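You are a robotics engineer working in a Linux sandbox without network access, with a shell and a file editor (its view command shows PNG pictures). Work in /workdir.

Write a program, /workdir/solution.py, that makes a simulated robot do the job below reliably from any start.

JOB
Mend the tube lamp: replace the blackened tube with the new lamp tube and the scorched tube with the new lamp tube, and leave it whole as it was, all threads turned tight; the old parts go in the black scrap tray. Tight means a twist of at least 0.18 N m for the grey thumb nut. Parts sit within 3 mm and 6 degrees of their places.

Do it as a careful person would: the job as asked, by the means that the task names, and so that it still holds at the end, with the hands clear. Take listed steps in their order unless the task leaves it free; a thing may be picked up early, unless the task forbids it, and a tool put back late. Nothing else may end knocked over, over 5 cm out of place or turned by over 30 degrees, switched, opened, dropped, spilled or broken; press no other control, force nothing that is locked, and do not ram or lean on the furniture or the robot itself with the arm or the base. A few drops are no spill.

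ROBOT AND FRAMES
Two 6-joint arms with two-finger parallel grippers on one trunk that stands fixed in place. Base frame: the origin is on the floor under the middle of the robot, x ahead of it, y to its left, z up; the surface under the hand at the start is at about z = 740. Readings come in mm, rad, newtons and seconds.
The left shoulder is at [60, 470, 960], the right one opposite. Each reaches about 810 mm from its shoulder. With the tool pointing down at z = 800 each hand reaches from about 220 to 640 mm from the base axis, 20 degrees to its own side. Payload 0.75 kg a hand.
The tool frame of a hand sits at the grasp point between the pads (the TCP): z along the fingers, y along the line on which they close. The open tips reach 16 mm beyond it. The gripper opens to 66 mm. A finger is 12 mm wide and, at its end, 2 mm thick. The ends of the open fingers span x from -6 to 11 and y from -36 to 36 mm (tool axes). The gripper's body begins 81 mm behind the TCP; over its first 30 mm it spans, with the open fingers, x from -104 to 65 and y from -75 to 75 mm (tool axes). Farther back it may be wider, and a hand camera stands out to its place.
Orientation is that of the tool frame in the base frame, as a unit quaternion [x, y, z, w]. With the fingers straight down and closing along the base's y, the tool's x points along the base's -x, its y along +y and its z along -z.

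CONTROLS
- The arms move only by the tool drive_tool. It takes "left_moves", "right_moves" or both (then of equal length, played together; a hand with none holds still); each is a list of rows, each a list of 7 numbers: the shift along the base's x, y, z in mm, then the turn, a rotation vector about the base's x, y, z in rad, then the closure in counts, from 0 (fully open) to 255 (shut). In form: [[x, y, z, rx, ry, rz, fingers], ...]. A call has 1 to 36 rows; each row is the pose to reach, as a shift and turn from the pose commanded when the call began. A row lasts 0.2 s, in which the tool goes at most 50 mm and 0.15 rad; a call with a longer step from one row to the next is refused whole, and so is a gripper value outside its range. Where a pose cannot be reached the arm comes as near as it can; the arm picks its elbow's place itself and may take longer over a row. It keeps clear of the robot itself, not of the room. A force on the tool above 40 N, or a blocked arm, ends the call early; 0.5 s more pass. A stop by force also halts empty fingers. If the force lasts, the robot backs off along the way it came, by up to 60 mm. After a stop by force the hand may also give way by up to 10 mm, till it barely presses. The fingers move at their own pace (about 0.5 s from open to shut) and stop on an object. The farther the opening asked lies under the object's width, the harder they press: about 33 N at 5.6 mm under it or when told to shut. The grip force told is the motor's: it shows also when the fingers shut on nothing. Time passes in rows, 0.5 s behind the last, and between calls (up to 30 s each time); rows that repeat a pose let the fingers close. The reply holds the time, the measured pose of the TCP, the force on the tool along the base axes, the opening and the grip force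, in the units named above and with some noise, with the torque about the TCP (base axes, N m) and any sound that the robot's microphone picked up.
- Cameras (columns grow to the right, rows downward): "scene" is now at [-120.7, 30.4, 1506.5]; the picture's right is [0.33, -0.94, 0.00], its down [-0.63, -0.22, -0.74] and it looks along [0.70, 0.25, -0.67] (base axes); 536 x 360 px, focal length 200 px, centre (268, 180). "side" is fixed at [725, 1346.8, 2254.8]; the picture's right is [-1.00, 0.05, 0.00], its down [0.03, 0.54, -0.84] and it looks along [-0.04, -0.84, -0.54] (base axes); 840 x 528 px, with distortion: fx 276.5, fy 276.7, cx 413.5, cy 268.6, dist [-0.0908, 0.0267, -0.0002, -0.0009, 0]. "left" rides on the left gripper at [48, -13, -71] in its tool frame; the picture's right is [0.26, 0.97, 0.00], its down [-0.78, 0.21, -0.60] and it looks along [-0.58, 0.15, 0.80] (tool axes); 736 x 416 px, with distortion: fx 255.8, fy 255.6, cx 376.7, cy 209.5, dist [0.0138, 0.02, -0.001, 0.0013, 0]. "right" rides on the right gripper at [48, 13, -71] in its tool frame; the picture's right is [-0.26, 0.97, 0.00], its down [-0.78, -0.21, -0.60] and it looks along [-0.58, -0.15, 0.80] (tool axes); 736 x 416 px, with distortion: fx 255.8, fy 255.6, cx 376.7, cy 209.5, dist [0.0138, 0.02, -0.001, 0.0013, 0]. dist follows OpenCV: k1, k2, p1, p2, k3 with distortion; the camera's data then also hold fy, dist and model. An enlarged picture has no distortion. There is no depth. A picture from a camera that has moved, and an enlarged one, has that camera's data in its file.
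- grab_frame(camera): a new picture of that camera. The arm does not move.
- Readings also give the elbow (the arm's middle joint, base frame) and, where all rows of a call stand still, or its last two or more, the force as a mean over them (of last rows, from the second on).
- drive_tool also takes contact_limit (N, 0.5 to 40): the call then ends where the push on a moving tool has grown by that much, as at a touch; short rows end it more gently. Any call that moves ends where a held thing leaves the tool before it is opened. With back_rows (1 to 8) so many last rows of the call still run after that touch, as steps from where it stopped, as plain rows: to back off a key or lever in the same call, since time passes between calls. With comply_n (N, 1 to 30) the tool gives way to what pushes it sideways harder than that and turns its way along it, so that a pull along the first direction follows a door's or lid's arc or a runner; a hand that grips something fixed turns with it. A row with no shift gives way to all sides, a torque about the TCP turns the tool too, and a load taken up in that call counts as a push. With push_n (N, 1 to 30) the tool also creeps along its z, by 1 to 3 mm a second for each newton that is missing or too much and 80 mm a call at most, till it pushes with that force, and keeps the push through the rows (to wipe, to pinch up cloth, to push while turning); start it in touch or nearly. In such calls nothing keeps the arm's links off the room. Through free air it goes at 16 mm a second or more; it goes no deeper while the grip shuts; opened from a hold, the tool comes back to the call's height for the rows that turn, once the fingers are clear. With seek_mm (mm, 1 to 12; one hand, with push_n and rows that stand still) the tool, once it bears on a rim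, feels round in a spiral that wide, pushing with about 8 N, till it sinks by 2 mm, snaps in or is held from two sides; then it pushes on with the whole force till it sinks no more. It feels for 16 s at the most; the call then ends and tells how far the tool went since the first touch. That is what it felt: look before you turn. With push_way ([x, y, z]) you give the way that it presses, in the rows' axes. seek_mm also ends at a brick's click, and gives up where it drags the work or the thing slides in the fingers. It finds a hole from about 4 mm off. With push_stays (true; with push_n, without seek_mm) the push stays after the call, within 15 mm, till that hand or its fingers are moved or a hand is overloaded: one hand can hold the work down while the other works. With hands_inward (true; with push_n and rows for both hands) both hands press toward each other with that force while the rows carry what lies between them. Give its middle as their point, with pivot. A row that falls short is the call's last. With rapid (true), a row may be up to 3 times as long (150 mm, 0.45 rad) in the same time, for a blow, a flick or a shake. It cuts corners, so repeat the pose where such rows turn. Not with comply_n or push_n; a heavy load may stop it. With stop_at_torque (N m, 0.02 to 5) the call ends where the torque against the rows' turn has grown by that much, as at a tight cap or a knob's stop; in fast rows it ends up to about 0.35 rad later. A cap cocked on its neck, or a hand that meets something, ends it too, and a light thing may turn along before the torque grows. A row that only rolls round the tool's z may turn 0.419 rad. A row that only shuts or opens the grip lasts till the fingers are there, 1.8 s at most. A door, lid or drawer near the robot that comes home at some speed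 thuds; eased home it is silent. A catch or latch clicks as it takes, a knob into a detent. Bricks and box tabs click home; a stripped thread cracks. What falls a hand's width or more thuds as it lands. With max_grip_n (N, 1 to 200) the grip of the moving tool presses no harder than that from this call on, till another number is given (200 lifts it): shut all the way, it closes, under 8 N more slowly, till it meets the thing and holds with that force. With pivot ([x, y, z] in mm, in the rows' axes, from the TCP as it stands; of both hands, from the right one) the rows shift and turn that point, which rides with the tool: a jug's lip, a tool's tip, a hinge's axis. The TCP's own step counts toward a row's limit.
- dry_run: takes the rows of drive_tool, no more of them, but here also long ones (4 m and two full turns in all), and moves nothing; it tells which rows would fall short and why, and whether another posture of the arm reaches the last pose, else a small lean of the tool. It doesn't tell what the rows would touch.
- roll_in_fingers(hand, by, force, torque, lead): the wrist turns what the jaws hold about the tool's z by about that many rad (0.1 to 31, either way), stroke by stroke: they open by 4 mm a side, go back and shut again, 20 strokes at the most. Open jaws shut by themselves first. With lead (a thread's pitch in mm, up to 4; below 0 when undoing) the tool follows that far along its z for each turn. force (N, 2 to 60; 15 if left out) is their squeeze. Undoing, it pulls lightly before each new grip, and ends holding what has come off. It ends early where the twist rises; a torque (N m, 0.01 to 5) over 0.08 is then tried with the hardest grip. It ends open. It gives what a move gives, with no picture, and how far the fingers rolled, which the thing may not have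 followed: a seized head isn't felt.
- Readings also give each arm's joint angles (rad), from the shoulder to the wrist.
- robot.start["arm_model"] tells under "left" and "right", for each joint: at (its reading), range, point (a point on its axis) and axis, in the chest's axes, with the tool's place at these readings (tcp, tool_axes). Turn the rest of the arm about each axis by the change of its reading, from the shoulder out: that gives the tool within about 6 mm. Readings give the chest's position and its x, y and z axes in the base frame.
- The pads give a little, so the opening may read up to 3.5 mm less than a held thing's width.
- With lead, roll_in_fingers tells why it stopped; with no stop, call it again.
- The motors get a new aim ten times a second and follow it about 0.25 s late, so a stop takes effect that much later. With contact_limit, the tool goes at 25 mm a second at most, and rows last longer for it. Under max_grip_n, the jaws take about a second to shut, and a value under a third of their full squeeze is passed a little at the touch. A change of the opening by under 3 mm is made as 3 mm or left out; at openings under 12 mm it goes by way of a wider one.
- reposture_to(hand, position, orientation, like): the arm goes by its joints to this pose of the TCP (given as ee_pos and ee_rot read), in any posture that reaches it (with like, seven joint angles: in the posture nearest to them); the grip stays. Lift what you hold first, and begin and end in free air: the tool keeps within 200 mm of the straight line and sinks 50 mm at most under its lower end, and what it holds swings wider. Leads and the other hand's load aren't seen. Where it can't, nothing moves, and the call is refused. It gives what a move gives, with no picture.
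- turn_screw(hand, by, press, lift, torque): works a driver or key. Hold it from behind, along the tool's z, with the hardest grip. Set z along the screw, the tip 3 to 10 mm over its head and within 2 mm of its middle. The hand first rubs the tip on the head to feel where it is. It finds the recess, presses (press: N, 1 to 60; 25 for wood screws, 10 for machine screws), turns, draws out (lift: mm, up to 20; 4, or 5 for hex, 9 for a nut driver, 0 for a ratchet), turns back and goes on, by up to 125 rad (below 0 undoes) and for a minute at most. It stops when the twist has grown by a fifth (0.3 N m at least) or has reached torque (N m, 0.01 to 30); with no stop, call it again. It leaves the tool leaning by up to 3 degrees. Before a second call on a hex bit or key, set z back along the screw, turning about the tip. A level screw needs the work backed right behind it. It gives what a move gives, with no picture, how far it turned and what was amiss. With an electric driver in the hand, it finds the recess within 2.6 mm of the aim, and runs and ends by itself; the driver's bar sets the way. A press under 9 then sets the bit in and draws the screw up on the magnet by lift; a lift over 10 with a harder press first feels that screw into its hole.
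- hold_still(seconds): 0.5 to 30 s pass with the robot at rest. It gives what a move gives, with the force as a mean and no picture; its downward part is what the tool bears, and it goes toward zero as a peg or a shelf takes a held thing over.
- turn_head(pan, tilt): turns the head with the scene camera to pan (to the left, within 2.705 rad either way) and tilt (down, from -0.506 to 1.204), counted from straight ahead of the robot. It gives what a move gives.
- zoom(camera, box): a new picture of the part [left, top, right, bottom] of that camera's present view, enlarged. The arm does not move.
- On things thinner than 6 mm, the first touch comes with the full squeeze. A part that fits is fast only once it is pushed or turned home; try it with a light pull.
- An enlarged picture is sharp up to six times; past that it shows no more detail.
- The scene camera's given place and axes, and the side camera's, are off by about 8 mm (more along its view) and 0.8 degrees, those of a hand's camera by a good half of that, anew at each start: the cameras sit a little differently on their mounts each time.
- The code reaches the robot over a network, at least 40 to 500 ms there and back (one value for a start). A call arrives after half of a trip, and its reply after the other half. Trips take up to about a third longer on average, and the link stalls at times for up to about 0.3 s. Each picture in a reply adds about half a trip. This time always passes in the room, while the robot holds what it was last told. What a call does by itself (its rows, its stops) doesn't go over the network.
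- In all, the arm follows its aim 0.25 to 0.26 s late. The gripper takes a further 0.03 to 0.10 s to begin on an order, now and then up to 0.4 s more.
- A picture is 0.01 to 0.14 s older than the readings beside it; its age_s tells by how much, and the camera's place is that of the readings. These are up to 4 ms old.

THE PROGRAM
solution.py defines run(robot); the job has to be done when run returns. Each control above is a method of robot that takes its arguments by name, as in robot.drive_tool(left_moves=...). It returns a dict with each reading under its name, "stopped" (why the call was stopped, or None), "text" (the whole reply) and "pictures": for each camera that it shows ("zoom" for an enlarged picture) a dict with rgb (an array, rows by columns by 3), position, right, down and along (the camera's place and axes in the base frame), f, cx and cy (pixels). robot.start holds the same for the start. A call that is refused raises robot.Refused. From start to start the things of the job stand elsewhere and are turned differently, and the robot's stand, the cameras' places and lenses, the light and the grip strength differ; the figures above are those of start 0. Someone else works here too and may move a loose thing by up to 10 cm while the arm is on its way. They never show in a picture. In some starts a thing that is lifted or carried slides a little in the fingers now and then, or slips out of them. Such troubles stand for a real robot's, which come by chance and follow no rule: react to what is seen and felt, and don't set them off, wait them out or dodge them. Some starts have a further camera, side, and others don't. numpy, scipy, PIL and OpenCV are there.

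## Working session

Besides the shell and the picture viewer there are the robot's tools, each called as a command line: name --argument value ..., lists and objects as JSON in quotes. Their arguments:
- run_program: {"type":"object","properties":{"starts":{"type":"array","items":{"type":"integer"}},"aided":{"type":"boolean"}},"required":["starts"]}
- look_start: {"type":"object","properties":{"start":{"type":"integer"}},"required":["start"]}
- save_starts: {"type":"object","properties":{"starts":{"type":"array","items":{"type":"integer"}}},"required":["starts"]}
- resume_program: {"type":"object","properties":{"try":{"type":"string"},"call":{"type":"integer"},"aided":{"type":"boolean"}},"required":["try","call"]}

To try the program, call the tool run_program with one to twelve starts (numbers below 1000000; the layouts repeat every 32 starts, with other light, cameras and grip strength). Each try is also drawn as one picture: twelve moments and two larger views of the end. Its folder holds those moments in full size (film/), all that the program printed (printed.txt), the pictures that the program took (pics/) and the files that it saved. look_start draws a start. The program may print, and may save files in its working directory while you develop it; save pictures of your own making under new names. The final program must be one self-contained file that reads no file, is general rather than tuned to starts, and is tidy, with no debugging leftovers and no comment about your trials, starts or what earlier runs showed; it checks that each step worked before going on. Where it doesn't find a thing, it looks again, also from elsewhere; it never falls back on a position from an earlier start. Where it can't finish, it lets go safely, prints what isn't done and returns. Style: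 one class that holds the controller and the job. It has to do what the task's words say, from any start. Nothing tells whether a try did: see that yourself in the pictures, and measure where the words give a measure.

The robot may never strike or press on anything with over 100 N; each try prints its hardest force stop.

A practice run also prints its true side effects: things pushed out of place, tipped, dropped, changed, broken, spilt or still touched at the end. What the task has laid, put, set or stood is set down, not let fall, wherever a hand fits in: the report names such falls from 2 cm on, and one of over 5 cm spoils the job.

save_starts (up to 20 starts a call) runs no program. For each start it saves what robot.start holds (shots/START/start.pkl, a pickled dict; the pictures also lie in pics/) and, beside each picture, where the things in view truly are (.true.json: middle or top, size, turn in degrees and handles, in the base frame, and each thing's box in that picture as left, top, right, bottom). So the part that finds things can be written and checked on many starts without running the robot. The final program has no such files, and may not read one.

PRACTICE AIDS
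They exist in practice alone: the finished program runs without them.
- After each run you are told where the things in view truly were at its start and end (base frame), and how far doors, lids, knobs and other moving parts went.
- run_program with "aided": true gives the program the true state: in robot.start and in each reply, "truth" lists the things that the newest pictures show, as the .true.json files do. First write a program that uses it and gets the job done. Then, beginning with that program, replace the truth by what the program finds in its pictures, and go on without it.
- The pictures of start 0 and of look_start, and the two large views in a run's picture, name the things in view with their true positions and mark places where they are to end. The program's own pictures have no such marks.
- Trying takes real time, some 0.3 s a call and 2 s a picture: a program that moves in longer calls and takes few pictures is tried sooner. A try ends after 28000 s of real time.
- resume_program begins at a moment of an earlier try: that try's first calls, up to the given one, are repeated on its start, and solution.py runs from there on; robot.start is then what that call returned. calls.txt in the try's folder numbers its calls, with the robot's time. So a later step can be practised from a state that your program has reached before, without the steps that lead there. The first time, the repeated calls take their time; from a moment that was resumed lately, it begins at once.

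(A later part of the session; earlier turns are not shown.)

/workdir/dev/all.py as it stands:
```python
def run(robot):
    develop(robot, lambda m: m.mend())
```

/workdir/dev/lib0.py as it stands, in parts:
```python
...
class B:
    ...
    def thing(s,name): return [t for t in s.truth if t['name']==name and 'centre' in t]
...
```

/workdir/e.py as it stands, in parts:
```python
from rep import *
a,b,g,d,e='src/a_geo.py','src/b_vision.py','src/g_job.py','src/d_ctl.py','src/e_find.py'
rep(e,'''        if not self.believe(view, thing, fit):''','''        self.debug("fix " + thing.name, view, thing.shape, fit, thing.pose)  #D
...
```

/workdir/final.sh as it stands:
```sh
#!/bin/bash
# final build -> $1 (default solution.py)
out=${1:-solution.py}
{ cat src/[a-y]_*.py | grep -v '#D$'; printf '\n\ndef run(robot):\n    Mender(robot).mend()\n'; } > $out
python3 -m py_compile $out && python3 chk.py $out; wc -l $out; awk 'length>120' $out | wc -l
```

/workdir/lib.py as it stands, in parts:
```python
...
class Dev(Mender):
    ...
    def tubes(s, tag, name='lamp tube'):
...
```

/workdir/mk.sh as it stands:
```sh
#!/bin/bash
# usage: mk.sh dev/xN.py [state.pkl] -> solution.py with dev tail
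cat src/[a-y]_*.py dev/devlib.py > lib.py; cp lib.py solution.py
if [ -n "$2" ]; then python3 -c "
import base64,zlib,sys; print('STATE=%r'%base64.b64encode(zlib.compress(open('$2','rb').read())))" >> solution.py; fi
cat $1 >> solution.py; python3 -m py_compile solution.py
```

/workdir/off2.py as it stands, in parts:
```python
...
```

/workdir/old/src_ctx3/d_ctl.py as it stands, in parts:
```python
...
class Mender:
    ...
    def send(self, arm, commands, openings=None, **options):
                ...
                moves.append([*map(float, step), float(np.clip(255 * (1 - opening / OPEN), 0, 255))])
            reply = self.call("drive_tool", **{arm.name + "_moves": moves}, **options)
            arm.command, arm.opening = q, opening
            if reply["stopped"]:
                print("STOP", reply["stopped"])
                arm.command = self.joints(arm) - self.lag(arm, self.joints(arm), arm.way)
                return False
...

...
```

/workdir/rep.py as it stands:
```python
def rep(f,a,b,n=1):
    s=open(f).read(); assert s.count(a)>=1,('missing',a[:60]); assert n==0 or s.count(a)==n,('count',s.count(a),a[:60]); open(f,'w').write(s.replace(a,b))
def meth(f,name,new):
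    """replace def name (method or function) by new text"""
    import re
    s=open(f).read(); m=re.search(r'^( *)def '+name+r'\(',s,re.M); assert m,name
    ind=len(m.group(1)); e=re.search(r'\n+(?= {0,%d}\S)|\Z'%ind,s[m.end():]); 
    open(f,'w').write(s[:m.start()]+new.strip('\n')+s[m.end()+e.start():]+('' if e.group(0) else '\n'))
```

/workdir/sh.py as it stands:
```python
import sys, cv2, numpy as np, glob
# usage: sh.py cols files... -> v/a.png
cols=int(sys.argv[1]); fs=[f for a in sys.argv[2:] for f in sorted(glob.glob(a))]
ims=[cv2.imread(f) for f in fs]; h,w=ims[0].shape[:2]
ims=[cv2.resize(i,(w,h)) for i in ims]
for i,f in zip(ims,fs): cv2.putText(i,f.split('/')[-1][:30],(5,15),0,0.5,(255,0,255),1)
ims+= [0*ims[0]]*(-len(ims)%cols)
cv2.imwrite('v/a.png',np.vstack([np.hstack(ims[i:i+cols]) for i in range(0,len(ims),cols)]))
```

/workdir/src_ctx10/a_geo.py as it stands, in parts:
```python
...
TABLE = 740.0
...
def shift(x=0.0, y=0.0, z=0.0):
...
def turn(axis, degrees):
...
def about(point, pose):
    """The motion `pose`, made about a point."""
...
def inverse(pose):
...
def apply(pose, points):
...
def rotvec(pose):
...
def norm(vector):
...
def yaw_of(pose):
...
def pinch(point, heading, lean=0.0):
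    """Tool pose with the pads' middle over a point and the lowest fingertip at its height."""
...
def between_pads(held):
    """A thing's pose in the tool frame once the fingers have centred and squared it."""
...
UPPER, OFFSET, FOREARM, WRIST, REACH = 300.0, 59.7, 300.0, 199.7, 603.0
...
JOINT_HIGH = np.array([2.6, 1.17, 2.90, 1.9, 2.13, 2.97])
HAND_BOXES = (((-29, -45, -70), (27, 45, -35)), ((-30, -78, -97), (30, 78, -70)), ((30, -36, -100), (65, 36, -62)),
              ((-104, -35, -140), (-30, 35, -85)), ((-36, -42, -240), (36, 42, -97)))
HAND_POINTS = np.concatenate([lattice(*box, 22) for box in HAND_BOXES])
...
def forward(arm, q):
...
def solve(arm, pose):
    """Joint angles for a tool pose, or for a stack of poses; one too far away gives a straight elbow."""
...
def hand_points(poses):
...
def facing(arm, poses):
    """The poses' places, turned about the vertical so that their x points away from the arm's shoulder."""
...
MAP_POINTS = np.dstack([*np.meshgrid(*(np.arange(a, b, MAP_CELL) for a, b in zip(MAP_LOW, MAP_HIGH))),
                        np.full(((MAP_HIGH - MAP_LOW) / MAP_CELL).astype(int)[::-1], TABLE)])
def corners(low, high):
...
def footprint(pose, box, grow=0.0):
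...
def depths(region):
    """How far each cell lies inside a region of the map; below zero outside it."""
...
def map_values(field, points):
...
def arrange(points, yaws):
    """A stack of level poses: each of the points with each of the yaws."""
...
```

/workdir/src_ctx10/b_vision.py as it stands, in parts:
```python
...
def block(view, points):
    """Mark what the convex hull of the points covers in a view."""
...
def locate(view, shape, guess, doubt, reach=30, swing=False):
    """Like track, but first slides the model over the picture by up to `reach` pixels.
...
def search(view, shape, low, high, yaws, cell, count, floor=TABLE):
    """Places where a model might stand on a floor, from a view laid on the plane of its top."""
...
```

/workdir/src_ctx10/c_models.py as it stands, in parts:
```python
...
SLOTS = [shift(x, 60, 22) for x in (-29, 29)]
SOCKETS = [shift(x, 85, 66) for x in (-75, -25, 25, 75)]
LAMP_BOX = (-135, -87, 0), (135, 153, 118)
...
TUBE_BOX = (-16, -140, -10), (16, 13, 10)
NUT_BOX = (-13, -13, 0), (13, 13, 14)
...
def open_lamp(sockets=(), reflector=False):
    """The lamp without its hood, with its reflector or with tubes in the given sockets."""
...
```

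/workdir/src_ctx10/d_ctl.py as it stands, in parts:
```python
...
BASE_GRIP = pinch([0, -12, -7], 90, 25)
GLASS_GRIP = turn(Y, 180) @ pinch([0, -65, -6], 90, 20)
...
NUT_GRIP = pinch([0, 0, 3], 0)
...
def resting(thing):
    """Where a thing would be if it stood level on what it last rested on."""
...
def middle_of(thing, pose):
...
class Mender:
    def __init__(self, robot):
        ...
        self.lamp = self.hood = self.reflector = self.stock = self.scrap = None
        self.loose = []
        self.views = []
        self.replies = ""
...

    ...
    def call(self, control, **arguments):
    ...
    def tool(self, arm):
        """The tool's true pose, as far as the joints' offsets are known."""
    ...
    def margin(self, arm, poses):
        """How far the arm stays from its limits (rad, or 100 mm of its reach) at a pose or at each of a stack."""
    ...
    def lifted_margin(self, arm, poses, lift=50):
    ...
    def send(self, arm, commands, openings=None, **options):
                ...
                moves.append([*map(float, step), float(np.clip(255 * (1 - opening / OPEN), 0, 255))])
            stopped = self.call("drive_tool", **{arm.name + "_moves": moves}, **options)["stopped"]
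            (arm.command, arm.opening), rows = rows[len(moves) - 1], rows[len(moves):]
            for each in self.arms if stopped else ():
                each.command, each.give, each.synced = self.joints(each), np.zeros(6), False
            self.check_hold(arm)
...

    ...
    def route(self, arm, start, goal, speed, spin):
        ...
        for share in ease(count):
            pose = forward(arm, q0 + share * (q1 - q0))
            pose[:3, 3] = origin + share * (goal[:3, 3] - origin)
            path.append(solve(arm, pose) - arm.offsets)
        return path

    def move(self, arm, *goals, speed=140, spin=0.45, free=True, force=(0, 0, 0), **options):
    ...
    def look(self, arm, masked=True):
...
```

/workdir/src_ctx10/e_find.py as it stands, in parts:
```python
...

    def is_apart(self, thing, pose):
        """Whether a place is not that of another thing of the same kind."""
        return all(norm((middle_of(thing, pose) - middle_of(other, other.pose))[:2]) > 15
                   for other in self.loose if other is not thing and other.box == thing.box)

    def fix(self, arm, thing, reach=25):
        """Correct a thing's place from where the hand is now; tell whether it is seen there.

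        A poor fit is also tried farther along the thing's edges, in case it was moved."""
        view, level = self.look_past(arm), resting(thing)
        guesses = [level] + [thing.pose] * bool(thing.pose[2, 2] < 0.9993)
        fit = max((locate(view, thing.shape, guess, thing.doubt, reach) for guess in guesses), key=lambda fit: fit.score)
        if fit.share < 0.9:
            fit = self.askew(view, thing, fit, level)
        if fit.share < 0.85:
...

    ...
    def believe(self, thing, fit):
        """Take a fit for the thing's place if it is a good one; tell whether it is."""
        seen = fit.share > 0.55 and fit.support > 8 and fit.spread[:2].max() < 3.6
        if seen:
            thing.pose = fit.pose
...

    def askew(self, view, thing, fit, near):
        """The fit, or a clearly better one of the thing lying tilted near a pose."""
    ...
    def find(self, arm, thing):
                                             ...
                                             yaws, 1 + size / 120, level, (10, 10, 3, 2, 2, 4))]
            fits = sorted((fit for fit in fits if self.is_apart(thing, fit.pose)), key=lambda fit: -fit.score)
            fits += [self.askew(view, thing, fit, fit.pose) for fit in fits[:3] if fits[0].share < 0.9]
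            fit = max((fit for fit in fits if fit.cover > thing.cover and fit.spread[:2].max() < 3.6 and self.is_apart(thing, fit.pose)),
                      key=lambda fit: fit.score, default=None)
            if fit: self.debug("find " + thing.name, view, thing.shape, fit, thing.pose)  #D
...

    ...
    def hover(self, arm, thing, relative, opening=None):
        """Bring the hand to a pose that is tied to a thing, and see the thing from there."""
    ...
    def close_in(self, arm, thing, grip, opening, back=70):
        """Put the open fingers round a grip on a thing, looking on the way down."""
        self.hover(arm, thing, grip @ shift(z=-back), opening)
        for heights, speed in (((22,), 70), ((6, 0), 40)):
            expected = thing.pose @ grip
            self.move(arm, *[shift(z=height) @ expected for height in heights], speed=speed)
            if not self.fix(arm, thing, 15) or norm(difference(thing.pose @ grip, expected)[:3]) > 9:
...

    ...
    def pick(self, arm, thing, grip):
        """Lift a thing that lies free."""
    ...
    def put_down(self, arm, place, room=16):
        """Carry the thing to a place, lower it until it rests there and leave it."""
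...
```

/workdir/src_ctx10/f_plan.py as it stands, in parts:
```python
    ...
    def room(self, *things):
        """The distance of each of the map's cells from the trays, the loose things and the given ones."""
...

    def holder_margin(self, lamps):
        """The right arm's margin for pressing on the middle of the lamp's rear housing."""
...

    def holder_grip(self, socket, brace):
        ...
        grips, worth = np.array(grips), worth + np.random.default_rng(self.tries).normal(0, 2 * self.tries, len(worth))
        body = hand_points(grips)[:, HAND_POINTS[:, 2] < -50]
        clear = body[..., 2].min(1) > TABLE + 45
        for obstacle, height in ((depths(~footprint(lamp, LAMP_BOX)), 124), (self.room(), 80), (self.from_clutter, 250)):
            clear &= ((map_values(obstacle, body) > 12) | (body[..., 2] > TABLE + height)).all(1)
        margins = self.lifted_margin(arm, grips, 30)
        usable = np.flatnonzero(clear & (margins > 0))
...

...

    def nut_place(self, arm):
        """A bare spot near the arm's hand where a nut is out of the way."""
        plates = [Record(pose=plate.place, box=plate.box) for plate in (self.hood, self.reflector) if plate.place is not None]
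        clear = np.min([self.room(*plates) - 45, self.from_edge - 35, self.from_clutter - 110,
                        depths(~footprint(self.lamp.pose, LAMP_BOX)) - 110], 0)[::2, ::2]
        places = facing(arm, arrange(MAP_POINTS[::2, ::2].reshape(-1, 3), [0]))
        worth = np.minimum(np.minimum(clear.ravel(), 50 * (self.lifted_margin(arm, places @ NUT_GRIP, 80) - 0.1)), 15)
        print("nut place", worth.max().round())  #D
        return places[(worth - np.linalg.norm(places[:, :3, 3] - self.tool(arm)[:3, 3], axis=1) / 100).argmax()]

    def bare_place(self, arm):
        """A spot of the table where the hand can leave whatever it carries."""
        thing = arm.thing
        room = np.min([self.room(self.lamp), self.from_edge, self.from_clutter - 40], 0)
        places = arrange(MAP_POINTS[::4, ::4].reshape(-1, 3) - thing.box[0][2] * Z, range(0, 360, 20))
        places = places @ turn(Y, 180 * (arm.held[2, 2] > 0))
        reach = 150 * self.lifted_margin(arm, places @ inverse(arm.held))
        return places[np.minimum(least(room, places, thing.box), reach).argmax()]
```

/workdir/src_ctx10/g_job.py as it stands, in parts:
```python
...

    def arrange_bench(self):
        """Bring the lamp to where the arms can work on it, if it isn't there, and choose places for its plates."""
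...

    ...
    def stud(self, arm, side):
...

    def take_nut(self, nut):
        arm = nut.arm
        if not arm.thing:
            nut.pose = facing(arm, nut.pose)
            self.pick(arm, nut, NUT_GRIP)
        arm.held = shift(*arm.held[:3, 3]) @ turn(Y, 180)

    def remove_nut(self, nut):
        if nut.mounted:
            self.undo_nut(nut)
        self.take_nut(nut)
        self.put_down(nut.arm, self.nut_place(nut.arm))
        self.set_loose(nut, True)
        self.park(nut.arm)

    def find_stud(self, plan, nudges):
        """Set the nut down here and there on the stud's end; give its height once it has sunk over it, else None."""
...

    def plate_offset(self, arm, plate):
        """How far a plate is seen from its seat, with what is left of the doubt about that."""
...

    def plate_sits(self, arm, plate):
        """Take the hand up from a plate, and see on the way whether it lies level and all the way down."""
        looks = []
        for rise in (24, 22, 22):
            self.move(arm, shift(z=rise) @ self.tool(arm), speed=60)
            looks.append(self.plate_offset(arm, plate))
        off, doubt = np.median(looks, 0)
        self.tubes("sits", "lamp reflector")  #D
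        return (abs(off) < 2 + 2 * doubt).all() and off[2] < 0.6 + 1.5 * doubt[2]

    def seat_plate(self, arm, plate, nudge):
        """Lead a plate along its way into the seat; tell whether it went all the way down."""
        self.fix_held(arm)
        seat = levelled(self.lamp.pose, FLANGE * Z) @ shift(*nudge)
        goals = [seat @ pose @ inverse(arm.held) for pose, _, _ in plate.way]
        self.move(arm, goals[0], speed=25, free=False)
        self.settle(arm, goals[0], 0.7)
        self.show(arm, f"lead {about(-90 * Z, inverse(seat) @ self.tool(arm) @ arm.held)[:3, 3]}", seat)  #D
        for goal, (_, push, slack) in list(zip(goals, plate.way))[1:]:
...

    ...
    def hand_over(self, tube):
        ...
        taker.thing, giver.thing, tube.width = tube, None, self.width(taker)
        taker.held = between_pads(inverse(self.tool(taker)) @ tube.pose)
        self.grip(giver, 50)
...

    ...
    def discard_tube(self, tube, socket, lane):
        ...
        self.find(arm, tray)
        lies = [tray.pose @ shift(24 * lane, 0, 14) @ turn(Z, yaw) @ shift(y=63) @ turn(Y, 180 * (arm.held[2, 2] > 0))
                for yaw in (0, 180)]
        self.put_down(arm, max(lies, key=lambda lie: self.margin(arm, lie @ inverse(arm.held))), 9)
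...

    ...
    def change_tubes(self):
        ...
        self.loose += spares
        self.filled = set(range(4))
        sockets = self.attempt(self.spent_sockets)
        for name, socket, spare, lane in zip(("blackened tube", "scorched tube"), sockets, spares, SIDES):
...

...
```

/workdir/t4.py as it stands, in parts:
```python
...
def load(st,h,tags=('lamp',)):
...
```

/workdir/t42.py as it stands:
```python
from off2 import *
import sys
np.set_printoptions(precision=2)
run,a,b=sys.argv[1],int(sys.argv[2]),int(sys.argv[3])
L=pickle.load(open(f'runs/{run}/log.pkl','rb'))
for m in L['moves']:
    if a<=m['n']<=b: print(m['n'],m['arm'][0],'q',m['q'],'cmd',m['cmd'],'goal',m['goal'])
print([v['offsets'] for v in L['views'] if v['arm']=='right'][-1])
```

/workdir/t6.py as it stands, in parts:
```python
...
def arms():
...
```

```bash
cd /workdir && python3 - <<'E'
from rep import *
f='src/d_ctl.py'
rep(f,'''            stopped = self.call("drive_tool", **{arm.name + "_moves": moves}, **options)["stopped"]
            (arm.command, arm.opening), rows = rows[len(moves) - 1], rows[len(moves):]
            for each in self.arms if stopped else ():
''','''            reply = self.call("drive_tool", **{arm.name + "_moves": moves}, **options)
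            (arm.command, arm.opening), rows = rows[len(moves) - 1], rows[len(moves):]
            stopped = self.arms if reply["stopped"] else [arm] * ("out of reach" in reply["text"])
            for each in stopped:
''')
rep(f,'''            pose = forward(arm, q0 + share * (q1 - q0))
            pose[:3, 3] = origin + share * (goal[:3, 3] - origin)
            path.append(solve(arm, pose) - arm.offsets)
''','''            q = q0 + share * (q1 - q0)
            pose = forward(arm, q)
            pose[:3, 3] = origin + share * (goal[:3, 3] - origin)
            q += (solve(arm, pose) - q + np.pi) % (2 * np.pi) - np.pi
            path.append(np.clip(q - arm.offsets, -JOINT_END, JOINT_END))
''')
rep(f,'''        self.loose = []
''','''        self.loose, self.nuts, self.filled = [], [], set(range(len(SOCKETS)))
''')
rep('src/a_geo.py','''HAND_BOXES =''','''JOINT_END = 3.0
HAND_BOXES =''')
f='src/e_find.py'
meth(f,'is_apart','''
    def is_apart(self, thing, pose):
        """Whether a place is not that of another thing of the same kind, be it loose or in the lamp."""
        others = [(other.box, other.pose) for other in self.loose if other is not thing]
        others += [(TUBE_BOX, self.lamp.pose @ SOCKETS[k]) for k in self.filled]
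        others += [(NUT_BOX, self.stud(nut.arm, nut.side)) for nut in self.nuts if nut.mounted]
        return all(norm(middle_of(thing, pose) - middle_of(thing, other)) > 17 for box, other in others if box == thing.box)

    def in_place(self, view, thing, reach):
        """The best fit of a thing where it was last known to be."""
        level = resting(thing)
        guesses = [level] + [thing.pose] * bool(thing.pose[2, 2] < 0.9993 or abs(thing.pose - level)[2, 3] > 6)
        return max((locate(view, thing.shape, guess, thing.doubt, reach) for guess in guesses), key=lambda fit: fit.score)
''')
rep(f,'''        guesses = [level] + [thing.pose] * bool(thing.pose[2, 2] < 0.9993)
        fit = max((locate(view, thing.shape, guess, thing.doubt, reach) for guess in guesses), key=lambda fit: fit.score)
''','''        fit = self.in_place(view, thing, reach)
''')
rep(f,'''fit.spread[:2].max() < 3.6
        if seen:''','''fit.spread[:2].max() < 3.6 and self.is_apart(thing, fit.pose)
        if seen:''')
rep(f,'''            fits = sorted((fit for fit in fits if self.is_apart''','''            fits.append(self.in_place(view, thing, 12))
            fits[-1].score += 8 * (fits[-1].share > 0.85)
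            fits = sorted((fit for fit in fits if self.is_apart''')
f='src/g_job.py'
rep(f,'''        self.filled = set(range(4))
''','')
rep(f,'''between_pads(inverse(self.tool(taker)) @ tube.pose)''','''between_pads(inverse(self.tool(taker)) @ tube.pose @ turn(Y, 180))''')
rep(f,'''shift(y=63) @ turn(Y, 180 * (arm.held[2, 2] > 0))
                for yaw in (0, 180)]''','''shift(y=63) for yaw in (0, 180)]''')
rep(f,'''        off, doubt = np.median(looks, 0)
        self.tubes("sits", "lamp reflector")  #D
        return (abs(off) < 2 + 2 * doubt).all() and off[2] < 0.6 + 1.5 * doubt[2]
''','''        self.tubes("sits", "lamp reflector")  #D
        return any((abs(off) < 1.7 + 1.5 * doubt).all() for off, doubt in looks)
''')
rep('src/f_plan.py','''        places = places @ turn(Y, 180 * (arm.held[2, 2] > 0))
''','')
E
grep -h "^   sits" runs/038_start87/out.txt runs/039*/out.txt | cut -c1-100; grep -n "is_apart" src/*.py
```

```text
   sits [-3.6 -1.7  1.6] [ 1.   3.3 -0.9] [0.8 0.2 0.2] [0.2 0.1 0.2] 0.99 72 0.91
   sits [-3.4 -1.3 -0.1] [2.5 3.7 0.1] [0.7 0.2 0.2] [0.2 0.1 0.3] 0.93 94 0.98
src/e_find.py:77:    def is_apart(self, thing, pose):
src/e_find.py:101:                if rival.share > max(fit.share + 0.05, 0.75) and rival.score > fit.score + 3 and self.is_apart(thing, rival.pose):
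src/e_find.py:118:        seen = fit.share > 0.55 and fit.support > 8 and fit.spread[:2].max() < 3.6 and self.is_apart(thing, fit.pose)
src/e_find.py:151:            fits = sorted((fit for fit in fits if self.is_apart(thing, fit.pose)), key=lambda fit: -fit.score)
src/e_find.py:153:            fit = max((fit for fit in fits if fit.cover > thing.cover and fit.spread[:2].max() < 3.6 and self.is_apart(thing, fit.pose)),
```

```bash
cd /workdir && grep -h "^   sits" runs/038*/out.txt runs/040*/out.txt | awk '{print $NF}' | sort | head -5 | tr '\n' ' '; python3 - <<'E'
from rep import *
import re
f='src/g_job.py'
s=open(f).read()
a=s.index('    def plate_offset('); b=s.index('    def seat_plate(')
s=s[:a]+'''    def plate_sits(self, arm, plate):
        """Take the hand up from a plate, and see on the way whether it lies level and all the way down."""
        lamp = shift(z=arm.rise) @ resting(self.lamp)
        for _ in range(3):
            self.move(arm, shift(z=23) @ self.tool(arm), speed=60)
            view = self.look(arm)
            part = self.askew(view, plate, locate(view, plate.shape, lamp, (4, 4, 3, 1, 1.5, 1.5), 12), lamp)
            block(view, apply(part.pose, corners(*np.array(plate.box) + [[-1, -1, 25], [1, 1, -14]])))
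            frame = locate(view, open_lamp(), lamp, (2, 2, 1, 0.3, 0.3, 1), 12)
            offset = about(-90 * Z, inverse(frame.pose) @ part.pose)
            offset = np.r_[offset[:3, 3], np.degrees(rotvec(offset))]
            print("   sits", offset[:3], offset[3:], frame.spread[:3], part.spread[:3], f"{frame.share:.2f} {frame.support:.0f} {part.share:.2f}")  #D
            self.tubes("sits", "lamp " + plate.name)  #D
            if part.share > 0.7 and (abs(offset) < 1.7 + 1.5 * (frame.spread + part.spread)).all():
                return True
        return False

'''+s[b:]
open(f,'w').write(s)
E
for s in 173; do grep -B7 -A3 "don't get round" runs/040_start$s/out.txt | cut -c1-160; done; echo; grep -h "Trying again" runs/038*/out.txt runs/040*/out.txt | sort | uniq -c | sort -rn
```

```text
0.82 0.82 0.83 0.84 0.85 CHECKPOINT scorc 532 1129.9
CHECKPOINT change_tubes 534 1136.7
  [537] l fix lamp share 0.91 sup 278 sc 197 cov 0.34 sp 0.2 moved [ 1.  -0.   0.1] [ 0.3 -0.5 -0.3]
  [540] l fix reflector share 0.97 sup 98 sc 71 cov 0.52 sp 0.3 moved [ 0.5  1.6 -3.9] [-5.9 -0.8  0.9]
  [542] l fix reflector share 0.99 sup 92 sc 65 cov 0.47 sp 0.2 moved [-8.2 -2.2  1.5] [-0.1  0.2  0.8]
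  [544] l fix reflector share 0.97 sup 92 sc 66 cov 0.47 sp 0.2 moved [-0.6  0.1  0.2] [ 0.1  0.  -0. ]
[550] l closed in t=1172 p=[-11.4   1.7 -26.1] F=[-26.9  15.2   6.5] Tz=-0.06 w=28.8 f=0.1
Trying again: the fingers don't get round the reflector
  [561] l fix lamp share 0.92 sup 249 sc 175 cov 0.32 sp 0.2 moved [ 0.3  0.1 -0.6] [-0.2  0.1 -0. ]
  [564] l fix reflector share 0.99 sup 100 sc 73 cov 0.53 sp 0.3 moved [ 9.   2.3 -1.7] [-0.1 -0.2 -0.8]
  [566] l fix reflector share 0.89 sup 84 sc 60 cov 0.43 sp 0.2 moved [ 0.1 -0.1 -0.1] [-0.   0.1  0.1]

      9 Trying again: the lamp is not to be seen
      6 Trying again: the reflector doesn't sit in its place
      5 Trying again: the fingers don't get round the lamp
      4 Trying again: the left arm was stopped
      4 Trying again: the fingers don't get round the reflector
      3 Trying again: the nut has gone from its place
      2 Trying again: the scrap tray is not to be seen
      2 Trying again: the scorched tube doesn't lie in the scrap tray
      2 Trying again: the reflector doesn't go down
      2 Trying again: the hood doesn't go down
      1 Trying again: the robot refused drive_tool (row 33 steps farther than a row can; nothing moved)
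      1 Trying again: the robot refused drive_tool (row 1 steps farther than a row can; nothing moved)
      1 Trying again: the right arm was stopped
      1 Trying again: the hood slipped out of the fingers
      1 Trying again: the fingers don't get round the new tube
```

```bash
cd /workdir && python3 - <<'E'
import glob,re
for f in sorted(glob.glob('runs/040*/out.txt')):
    out=[];cur=None
    for l in open(f):
        m=re.search(r'tighten (\S+) twist (\S+) idle (\S+)',l)
        if m:
            if cur is None: cur=[]; out.append(cur)
            cur.append(float(m.group(2)))
        else: cur=None
    print(f[14:17],[(len(c),c[-3:]) for c in out])
E
grep -h -i "turn\|nut" runs/040_start165/printed.txt | head
```

```text
160 [(12, [0.33, 0.37, 0.35]), (4, [0.3, 0.36, 0.4])]
165 [(5, [0.31, 0.33, 0.35]), (29, [0.05, 0.07, 0.04]), (15, [0.38, 0.38, 0.36])]
167 [(11, [0.34, 0.33, 0.35])]
168 [(7, [0.31, 0.33, 0.38]), (6, [0.31, 0.36, 0.36])]
170 [(12, [0.32, 0.38, 0.44]), (5, [0.36, 0.36, 0.39])]
172 [(10, [0.34, 0.39, 0.42]), (29, [0.07, 0.01, 0.03]), (4, [0.32, 0.38, 0.42])]
173 [(12, [0.4, 0.44, 0.42]), (12, [0.35, 0.36, 0.36])]
174 [(5, [0.32, 0.44, 0.46]), (14, [0.37, 0.38, 0.43])]
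175 [(10, [0.31, 0.36, 0.4]), (5, [0.35, 0.39, 0.36])]
176 [(5, [0.33, 0.33, 0.38]), (12, [0.36, 0.39, 0.37])]
177 [(9, [0.33, 0.37, 0.39]), (5, [0.32, 0.35, 0.36])]
179 []
```

```bash
cd /workdir && ./py t42.py 040_start173 539 550 | cut -c1-150; ./py t42.py 040_start173 563 570 | cut -c1-150; ./py sh.py 2 runs/040_start173/d0540*.jpg runs/040_start173/d0542*.jpg runs/040_start173/d0544*.jpg runs/040_start173/d0568*.jpg
```

```text
541 l q [ 0.49  1.18  0.38 -0.39  1.37  0.83] cmd [ 0.49  1.18  0.36 -0.39  1.37  0.83] goal [ 0.5   1.19  0.37 -0.39  1.37  0.83]
543 l q [ 0.48  1.18  0.37 -0.4   1.33  0.85] cmd [ 0.49  1.31  0.17 -0.4   1.42  0.82] goal [ 0.49  1.32  0.18 -0.39  1.43  0.81]
545 l q [ 0.49  1.19  0.35 -0.39  1.35  0.85] cmd [ 0.49  1.31  0.17 -0.39  1.43  0.81] goal [ 0.49  1.32  0.18 -0.39  1.43  0.81]
546 l q [ 0.49  1.18  0.39 -0.39  1.33  0.85] cmd [ 0.49  1.31  0.17 -0.39  1.43  0.81] goal [ 0.49  1.32  0.18 -0.39  1.43  0.81]
547 l q [ 0.48  1.19  0.4  -0.39  1.32  0.85] cmd [ 0.48  1.32  0.17 -0.39  1.43  0.81] goal [ 0.49  1.32  0.18 -0.39  1.43  0.81]
548 l q [ 0.49  1.18  0.4  -0.39  1.32  0.85] cmd [ 0.49  1.32  0.17 -0.39  1.43  0.81] goal [ 0.49  1.32  0.18 -0.39  1.43  0.81]
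549 l q [ 0.49  1.19  0.4  -0.39  1.32  0.85] cmd [ 0.49  1.32  0.16 -0.39  1.43  0.8 ] goal [ 0.49  1.32  0.18 -0.39  1.43  0.81]
550 l q [ 0.48  1.18  0.36 -0.39  1.35  0.84] cmd [ 0.48  1.32  0.16 -0.39  1.44  0.8 ] goal [ 0.49  1.32  0.18 -0.39  1.43  0.81]
[-0.01 -0.    0.01  0.03  0.01 -0.02]
565 l q [ 0.54  1.01  0.78 -0.57  1.07  1.  ] cmd [ 0.54  1.01  0.76 -0.57  1.07  1.  ] goal [ 0.54  1.01  0.78 -0.58  1.07  1.01]
567 l q [ 0.54  1.05  0.8  -0.59  1.03  1.04] cmd [ 0.54  1.04  0.8  -0.59  1.03  1.04] goal [ 0.54  1.04  0.8  -0.59  1.03  1.04]
569 l q [ 0.54  1.06  0.76 -0.58  1.06  1.01] cmd [ 0.53  1.06  0.74 -0.58  1.06  1.01] goal [ 0.54  1.06  0.76 -0.58  1.05  1.02]
570 l q [ 0.54  1.06  0.76 -0.58  1.05  1.02] cmd [ 0.53  1.01  0.76 -0.58  1.05  1.02] goal [ 0.54  1.06  0.76 -0.58  1.05  1.02]
[-0.01 -0.    0.01  0.03  0.01 -0.02]
```

View /workdir/v/a.png

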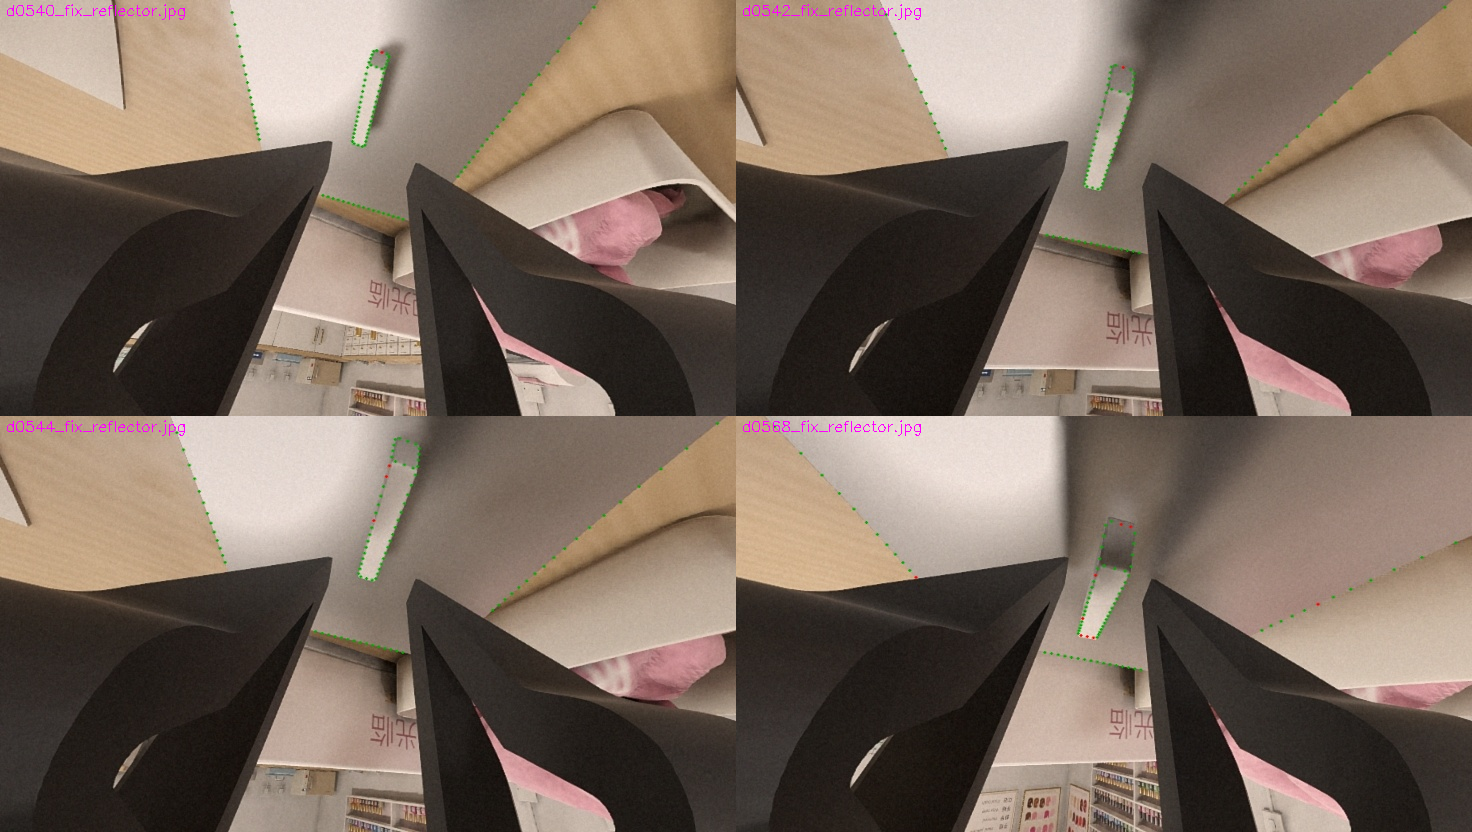

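```bash
cd /workdir && python3 - <<'E'
import glob,re,numpy as np
for f in sorted(glob.glob('runs/03[78]*/out.txt')+glob.glob('runs/040*/out.txt')):
    out=[]
    for l in open(f):
        m=re.search(r'\[(\d+)\] \w (fix|find) (.*) share (\S+) .* moved \[([^\]]*)\]',l)
        if m and float(m.group(4))>0.8:
            d=np.array(m.group(5).split(),float)
            if np.hypot(*d[:2])>20: out.append(f'{m.group(1)} {m.group(2)} {m.group(3)} {d[:2].round()}')
    if out: print(f[5:17],out[:4])
E
cat > t44.py <<'E'
from off2 import *
for f in sorted(glob.glob('runs/038*/state_open_up.pkl')+glob.glob('runs/040*/state_open_up.pkl')):
    st=pickle.load(open(f,'rb')); m=Mender.__new__(Mender); m.__dict__.update(st)
    def reach(arm,p): return round(REACH-norm(apply(p,-WRIST*Z)-arm.shoulder))
    print(f[14:17],[reach(n.arm,n.pose@NUT_GRIP) for n in m.nuts],[reach(m.left,m.stock.pose@s@BASE_GRIP) for s in SLOTS],max(reach(m.right,m.scrap.pose@shift(0,0,14)@turn(Z,y)@shift(y=63)@turn(Y,180)@GLASS_GRIP) for y in (0,180)),end=' ; ')
E
./py t44.py
```

```text
037_start120 ['439 find scrap tray [  1. -67.]', '450 find scrap tray [-1. 76.]', '482 find scorched tube [-49.  26.]', '498 find scorched tube [  49. -175.]']
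037_start82/ ['511 fix lamp [ 3. 21.]']
037_start87/ ['503 find reflector [ 114. -167.]']
037_start92/ ['293 find scrap tray [ -1. -21.]', '304 find scrap tray [ 1. 24.]', '416 find scrap tray [ -0. -23.]', '427 find scrap tray [ 0. 23.]']
038_start66/ ['674 fix nut [75. -8.]']
038_start82/ ['682 find nut [-37.  35.]']
040_start165 ['629 fix nut [80. 17.]']
040_start167 ['748 fix lamp [-28.   1.]']
040_start172 ['246 find hood [ 73. -11.]']
040_start173 ['628 fix nut [51. 14.]']
040_start179 ['417 find scrap tray [-3. 42.]', '427 find scrap tray [  2. -42.]', '437 find scorched tube [185. -58.]']
120 [224, 139] [335, 330] 172 ; 132 [99, 181] [213, 262] 148 ; 137 [127, 126] [205, 233] 97 ; 139 [241, 225] [169, 188] 158 ; 157 [120, 209] [191, 200] 149 ; 66/ [237, 170] [295, 290] 238 ; 70/ [118, 219] [248, 267] 201 ; 82/ [198, 226] [241, 251] 253 ; 84/ [226, 161] [227, 244] 105 ; 87/ [186, 204] [245, 268] 167 ; 93/ [121, 221] [192, 201] 148 ; 99/ [141, 215] [359, 341] 257 ; 160 [138, 196] [240, 260] 133 ; 165 [210, 203] [224, 211] 155 ; 167 [117, 240] [223, 246] 182 ; 168 [129, 201] [252, 261] 168 ; 170 [159, 196] [318, 320] 239 ; 172 [250, 205] [327, 350] 236 ; 173 [206, 220] [261, 257] 282 ; 174 [234, 159] [216, 207] 263 ; 175 [111, 226] [262, 283] 170 ; 176 [108, 197] [196, 223] 218 ; 177 [164, 198] [232, 236] 293 ; 179 [212, 207] [245, 275] 197 ; 
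```

```bash
cd /workdir && python3 - <<'E'
from rep import *
f='src/f_plan.py'
rep(f,'''    def holder_margin(self, lamps):''','''    def hand_is_clear(self, poses, *obstacles):
        """For a stack of poses, whether the hand's body keeps off the lamp, the clutter and any (map, height) given."""
        body = hand_points(poses)[:, HAND_POINTS[:, 2] < -50]
        clear = np.ones(len(poses), bool)
        for distances, height in ((self.from_lamp(), 124), (self.from_clutter, 250), *obstacles):
            clear &= ((map_values(distances, body) > 12) | (body[..., 2] > TABLE + height)).all(1)
        return clear

    def holder_margin(self, lamps):''')
rep(f,'''    def hand_is_clear(''','''    def from_lamp(self):
        return depths(~footprint(self.lamp.pose, LAMP_BOX))

    def hand_is_clear(''')
rep(f,'''        body = hand_points(grips)[:, HAND_POINTS[:, 2] < -50]
        clear = body[..., 2].min(1) > TABLE + 45
        for obstacle, height in ((depths(~footprint(lamp, LAMP_BOX)), 124), (self.room(), 80), (self.from_clutter, 250)):
            clear &= ((map_values(obstacle, body) > 12) | (body[..., 2] > TABLE + height)).all(1)
''','''        clear = self.hand_is_clear(grips, (self.room(), 80), (-self.from_edge, 45))
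''')
meth(f,'nut_place','''
    def nut_place(self, arm):
        """A bare spot near the arm's hand where a nut is out of the way and the hand has room round it."""
        plates = [Record(pose=plate.place, box=plate.box) for plate in (self.hood, self.reflector) if plate.place is not None]
        from_tall = np.minimum(self.from_lamp(), self.from_clutter)[::2, ::2].ravel()
        from_low = np.minimum(self.room(*plates) - 10, self.from_edge)[::2, ::2].ravel()
        places = facing(arm, arrange(MAP_POINTS[::2, ::2].reshape(-1, 3), [0]))
        clear = np.min([from_tall - 110, from_low - 35, 50 * self.lifted_margin(arm, places @ NUT_GRIP, 80) - 5], 0)
        far = np.linalg.norm(places[:, :3, 3] - self.tool(arm)[:3, 3], axis=1)
        best = (np.minimum(clear, 15) + np.minimum(from_tall, 170) / 20 - far / 100).argmax()
        print("nut place", places[best][:2, 3], clear[best].round(), from_tall[best].round())  #D
        return places[best]

    def nut_grip(self, nut):
        """A grip on a loose nut, as upright as the things round it allow; another one at each try."""
        grips = np.array([pinch(3 * Z, heading, lean) for lean in (0, 20, -20, 35)
                          for heading in sorted(range(-150, 151, 30), key=abs)])
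        usable = grips[self.hand_is_clear(nut.pose @ grips) & (self.lifted_margin(nut.arm, nut.pose @ grips) > 0.03)]
        if not len(usable):
            raise InterruptedError("the hand can't get at the nut")
        return usable[self.tries % len(usable)]
''')
f='src/g_job.py'
meth(f,'take_nut','''
    def take_nut(self, nut):
        """Get a nut squarely into the fingers; one that can only be had at a slant is first moved to a better place."""
        arm = nut.arm
        for _ in range(3):
            if not arm.thing:
                nut.pose = facing(arm, nut.pose)
                self.hover(arm, nut, NUT_GRIP @ shift(z=-70), 44)
                nut.pose = facing(arm, nut.pose)
                self.pick(arm, nut, self.nut_grip(nut))
            if arm.held[2, 2] < -0.97:
                arm.held = shift(*arm.held[:3, 3]) @ turn(Y, 180)
                return
            self.put_down(arm, self.nut_place(arm))
        raise InterruptedError("the nut can't be taken squarely")
''')
rep('src/e_find.py','''        self.hover(arm, thing, grip @ shift(z=-back), opening)
''','''        self.hover(arm, thing, grip @ shift(z=-back), opening)
        if self.margin(arm, thing.pose @ grip) < -0.05:
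            raise InterruptedError(f"the {thing.name} is out of this grip's reach")
''')
E
./mk.sh dev/all.py; cat > t45.py <<'E'
from off2 import *
import io
for f in sorted(glob.glob('runs/038*/state_arrange_bench.pkl')+glob.glob('runs/040*/state_arrange_bench.pkl')):
    st=pickle.load(open(f,'rb')); m=Mender.__new__(Mender); m.__dict__.update(st); m.nuts=[]; m.filled=set()
    nuts=pickle.load(open(f.replace('arrange_bench','nuts'),'rb'))['nuts']; o=io.StringIO()
    with contextlib.redirect_stdout(o):
      for n in nuts:
        arm=m.arms[n.arm.name=='right']; n.arm=arm; m.tool=lambda a: m.stud(arm,n.side); old=n.pose[:2,3].round()
        n.pose=m.nut_place(arm); m.loose.append(n); print(arm.name[0],old,round(yaw_of(m.nut_grip(n))))
    print(f[14:17],o.getvalue().replace('\n',' ').replace('nut place','|'))
E
./py t45.py
```

```text
120 | [420. 580.] 15.0 220.0 l [422. 580.] 180 | [500. 580.] 20.0 140.0 l [513. 571.] 180 
132 | [560. 490.] 14.0 203.0 l [562. 491.] 180 | [ 320. -180.] 15.0 170.0 r [ 321. -139.] 180 
137 | [480. 690.] 17.0 215.0 l [481. 690.] 180 | [ 380. -180.] 23.0 170.0 r [ 411. -149.] 180 
139 | [520. 630.] 15.0 175.0 l [412. 390.] 180 | [400. 630.] 15.0 255.0 l [402. 631.] 180 
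157 | [490. 580.] 18.0 200.0 l [533. 570.] 180 | [410. 600.] 14.0 265.0 l [435. 591.] 180 
66/ | [410. 570.] 15.0 190.0 l [411. 570.] 180 | [340. 600.] 10.0 195.0 l [482. 570.] 180 
70/ | [430. 680.] 19.0 225.0 l [501. 671.] 180 | [ 310. -210.] 15.0 153.0 r [ 321. -189.] 180 
82/ | [430. 630.] 15.0 215.0 l [432. 630.] 180 | [ 430. -410.] 14.0 285.0 r [ 430. -410.] 180 
84/ | [330. 730.] 15.0 185.0 l [332. 730.] 180 | [410. 730.] 15.0 220.0 l [414. 734.] 180 
87/ | [430. 370.] 16.0 144.0 l [462. 360.] 180 | [ 320. -200.] 15.0 151.0 r [ 321. -169.] 180 
93/ | [480. 580.] 16.0 205.0 l [530. 571.] 180 | [400. 600.] 13.0 255.0 l [421. 591.] 180 
99/ | [460. 590.] 19.0 180.0 l [521. 450.] 180 | [ 520. -500.] 19.0 255.0 r [ 390. -270.] 180 
160 | [460. 720.] 15.0 230.0 l [450. 720.] 180 | [ 360. -220.] 15.0 168.0 r [ 332. -167.] 180 
165 | [420. 620.] 17.0 275.0 l [423. 621.] 180 | [ 350. -240.] 15.0 163.0 r [ 361. -208.] 180 
167 | [450. 640.] 17.0 195.0 l [520. 620.] 180 | [ 560. -450.] 14.0 289.0 r [ 362. -269.] 180 
168 | [530. 430.] 17.0 167.0 l [533. 430.] 180 | [ 450. -380.] 20.0 251.0 r [ 451. -379.] 180 
170 | [460. 580.] 19.0 180.0 l [490. 569.] 180 | [ 330. -210.] 15.0 168.0 r [ 332. -168.] 180 
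172 | [460. 610.] 18.0 190.0 l [391. 350.] 180 | [ 330. -180.] 15.0 131.0 r [ 330. -181.] 180 
173 | [440. 550.] 15.0 145.0 l [452. 530.] 180 | [ 440. -490.] 15.0 242.0 r [ 442. -490.] 180 
174 | [360. 680.] 16.0 215.0 l [360. 680.] 180 | [430. 710.] 15.0 234.0 l [432. 711.] 180 
175 | [440. 670.] 15.0 210.0 l [513. 661.] 180 | [360. 690.] 16.0 215.0 l [371. 681.] 180 
176 | [450. 770.] 15.0 180.0 l [451. 772.] 180 | [340. 770.] 16.0 180.0 l [330. 769.] 180 
177 | [470. 620.] 16.0 170.0 l [473. 621.] 180 | [ 300. -180.] 15.0 154.0 r [ 341. -179.] 180 
179 | [440. 410.] 17.0 149.0 l [441. 389.] 180 | [ 420. -310.] 16.0 237.0 r [ 422. -310.] 180 
```

```bash
cd /workdir && python3 - <<'E'
import glob,re
for f in sorted(glob.glob('runs/0[234]*/out.txt')):
    L=open(f).read().split('\n')
    for i,l in enumerate(L):
        if 'left the tool' in l: print(f[5:17],l.split()[0],'|',L[i-1].strip()[:50],'|',L[i+1].strip()[:50])
E
```

```text
033_start6/o <713> | [710] l fix lamp share 0.81 sup 35 sc 22 moved [-0 | Trying again: the left arm was stopped
033_start6/o <979> | [975] r fix lamp share 0.91 sup 39 sc 27 moved [ 0 | Trying again: the right arm was stopped
033_start6/o <1004> | [1001] r fix lamp share 0.81 sup 35 sc 22 moved [- | Trying again: the right arm was stopped
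033_start6/o <1027> | [1023] r fix lamp share 0.86 sup 36 sc 22 moved [- | Trying again: the right arm was stopped
033_start6/o <1052> | [1048] r fix lamp share 0.86 sup 38 sc 24 moved [- | Trying again: the right arm was stopped
033_start6/o <1079> | [1075] l fix lamp share 0.88 sup 63 sc 41 moved [  | Trying again: the left arm was stopped
034_start73/ <990> | [986] l fix lamp share 0.84 sup 48 sc 30 moved [-0 | [998] l fix lamp share 0.90 sup 91 sc 60 moved [-6
034_start73/ <1091> | [1089] r fix lamp share 0.88 sup 42 sc 27 moved [  | [1099] r fix lamp share 0.82 sup 174 sc 100 moved 
034_start84/ <186> | [185] l grasped hood t=411 p=[ -3.4  -0.2 134.5] F | Trying again: the hood slipped out of the fingers
037_start120 <200> | [199] r held hood share 0.94 sup 65 sc 43 cov 0.26 | Trying again: the hood slipped out of the fingers
037_start70/ <826> | [821] r fix lamp share 0.91 sup 48 sc 32 cov 0.13  | [835] r fix lamp share 0.88 sup 197 sc 124 cov 0.5
037_start84/ <887> | [883] l fix lamp share 0.86 sup 114 sc 64 cov 0.33 | [896] l fix lamp share 0.94 sup 131 sc 80 cov 0.36
037_start87/ <481> | [480] r grasped reflector t=977 p=[  1.6  -0.5 108 | Trying again: the reflector slipped out of the fin
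037_start92/ <813> | [809] l fix lamp share 0.80 sup 104 sc 62 cov 0.29 | [822] l fix lamp share 0.94 sup 118 sc 76 cov 0.32
037_start97/ <857> | [853] l fix lamp share 0.83 sup 95 sc 60 cov 0.27  | [866] l fix lamp share 0.97 sup 139 sc 95 cov 0.39
037_start99/ <474> | [473] r grasped reflector t=946 p=[  2.8   0.6 108 | Trying again: the reflector slipped out of the fin
037_start99/ <682> | Trying again: the left arm was stopped | Trying again: the nut slipped out of the fingers
038_start120 <1001> | [995] l fix lamp share 0.92 sup 85 sc 57 cov 0.23  | [1010] l fix lamp share 0.93 sup 162 sc 104 cov 0.
038_start137 <632> | [626] l fix lamp share 0.85 sup 41 sc 28 cov 0.11  | [641] l fix lamp share 0.85 sup 83 sc 54 cov 0.23 
038_start157 <763> | [758] l fix lamp share 0.92 sup 65 sc 44 cov 0.18  | [772] l fix lamp share 0.93 sup 147 sc 97 cov 0.41
038_start82/ <765> | [761] r fix lamp share 0.93 sup 37 sc 26 cov 0.10  | [773] r fix lamp share 0.92 sup 188 sc 123 cov 0.5
038_start84/ <786> | [784] l fix lamp share 0.86 sup 113 sc 72 cov 0.32 | [795] l fix lamp share 0.87 sup 120 sc 75 cov 0.33
040_start170 <819> | [815] r refine lamp share 0.85 sup 40 sc 26 cov 0. | [828] r fix lamp share 0.87 sup 224 sc 134 cov 0.6
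040_start172 <228> | [227] l held hood share 0.97 sup 70 sc 49 cov 0.29 | Trying again: the hood slipped out of the fingers
```

```bash
cd /workdir; ./final.sh /tmp/final.py | tail -5; ./mk.sh dev/all.py
```

```text
unused local lane discard_tube
unused globals {'run'}
unused methods {'mend', '__init__'}
2059 /tmp/final.py
34
```

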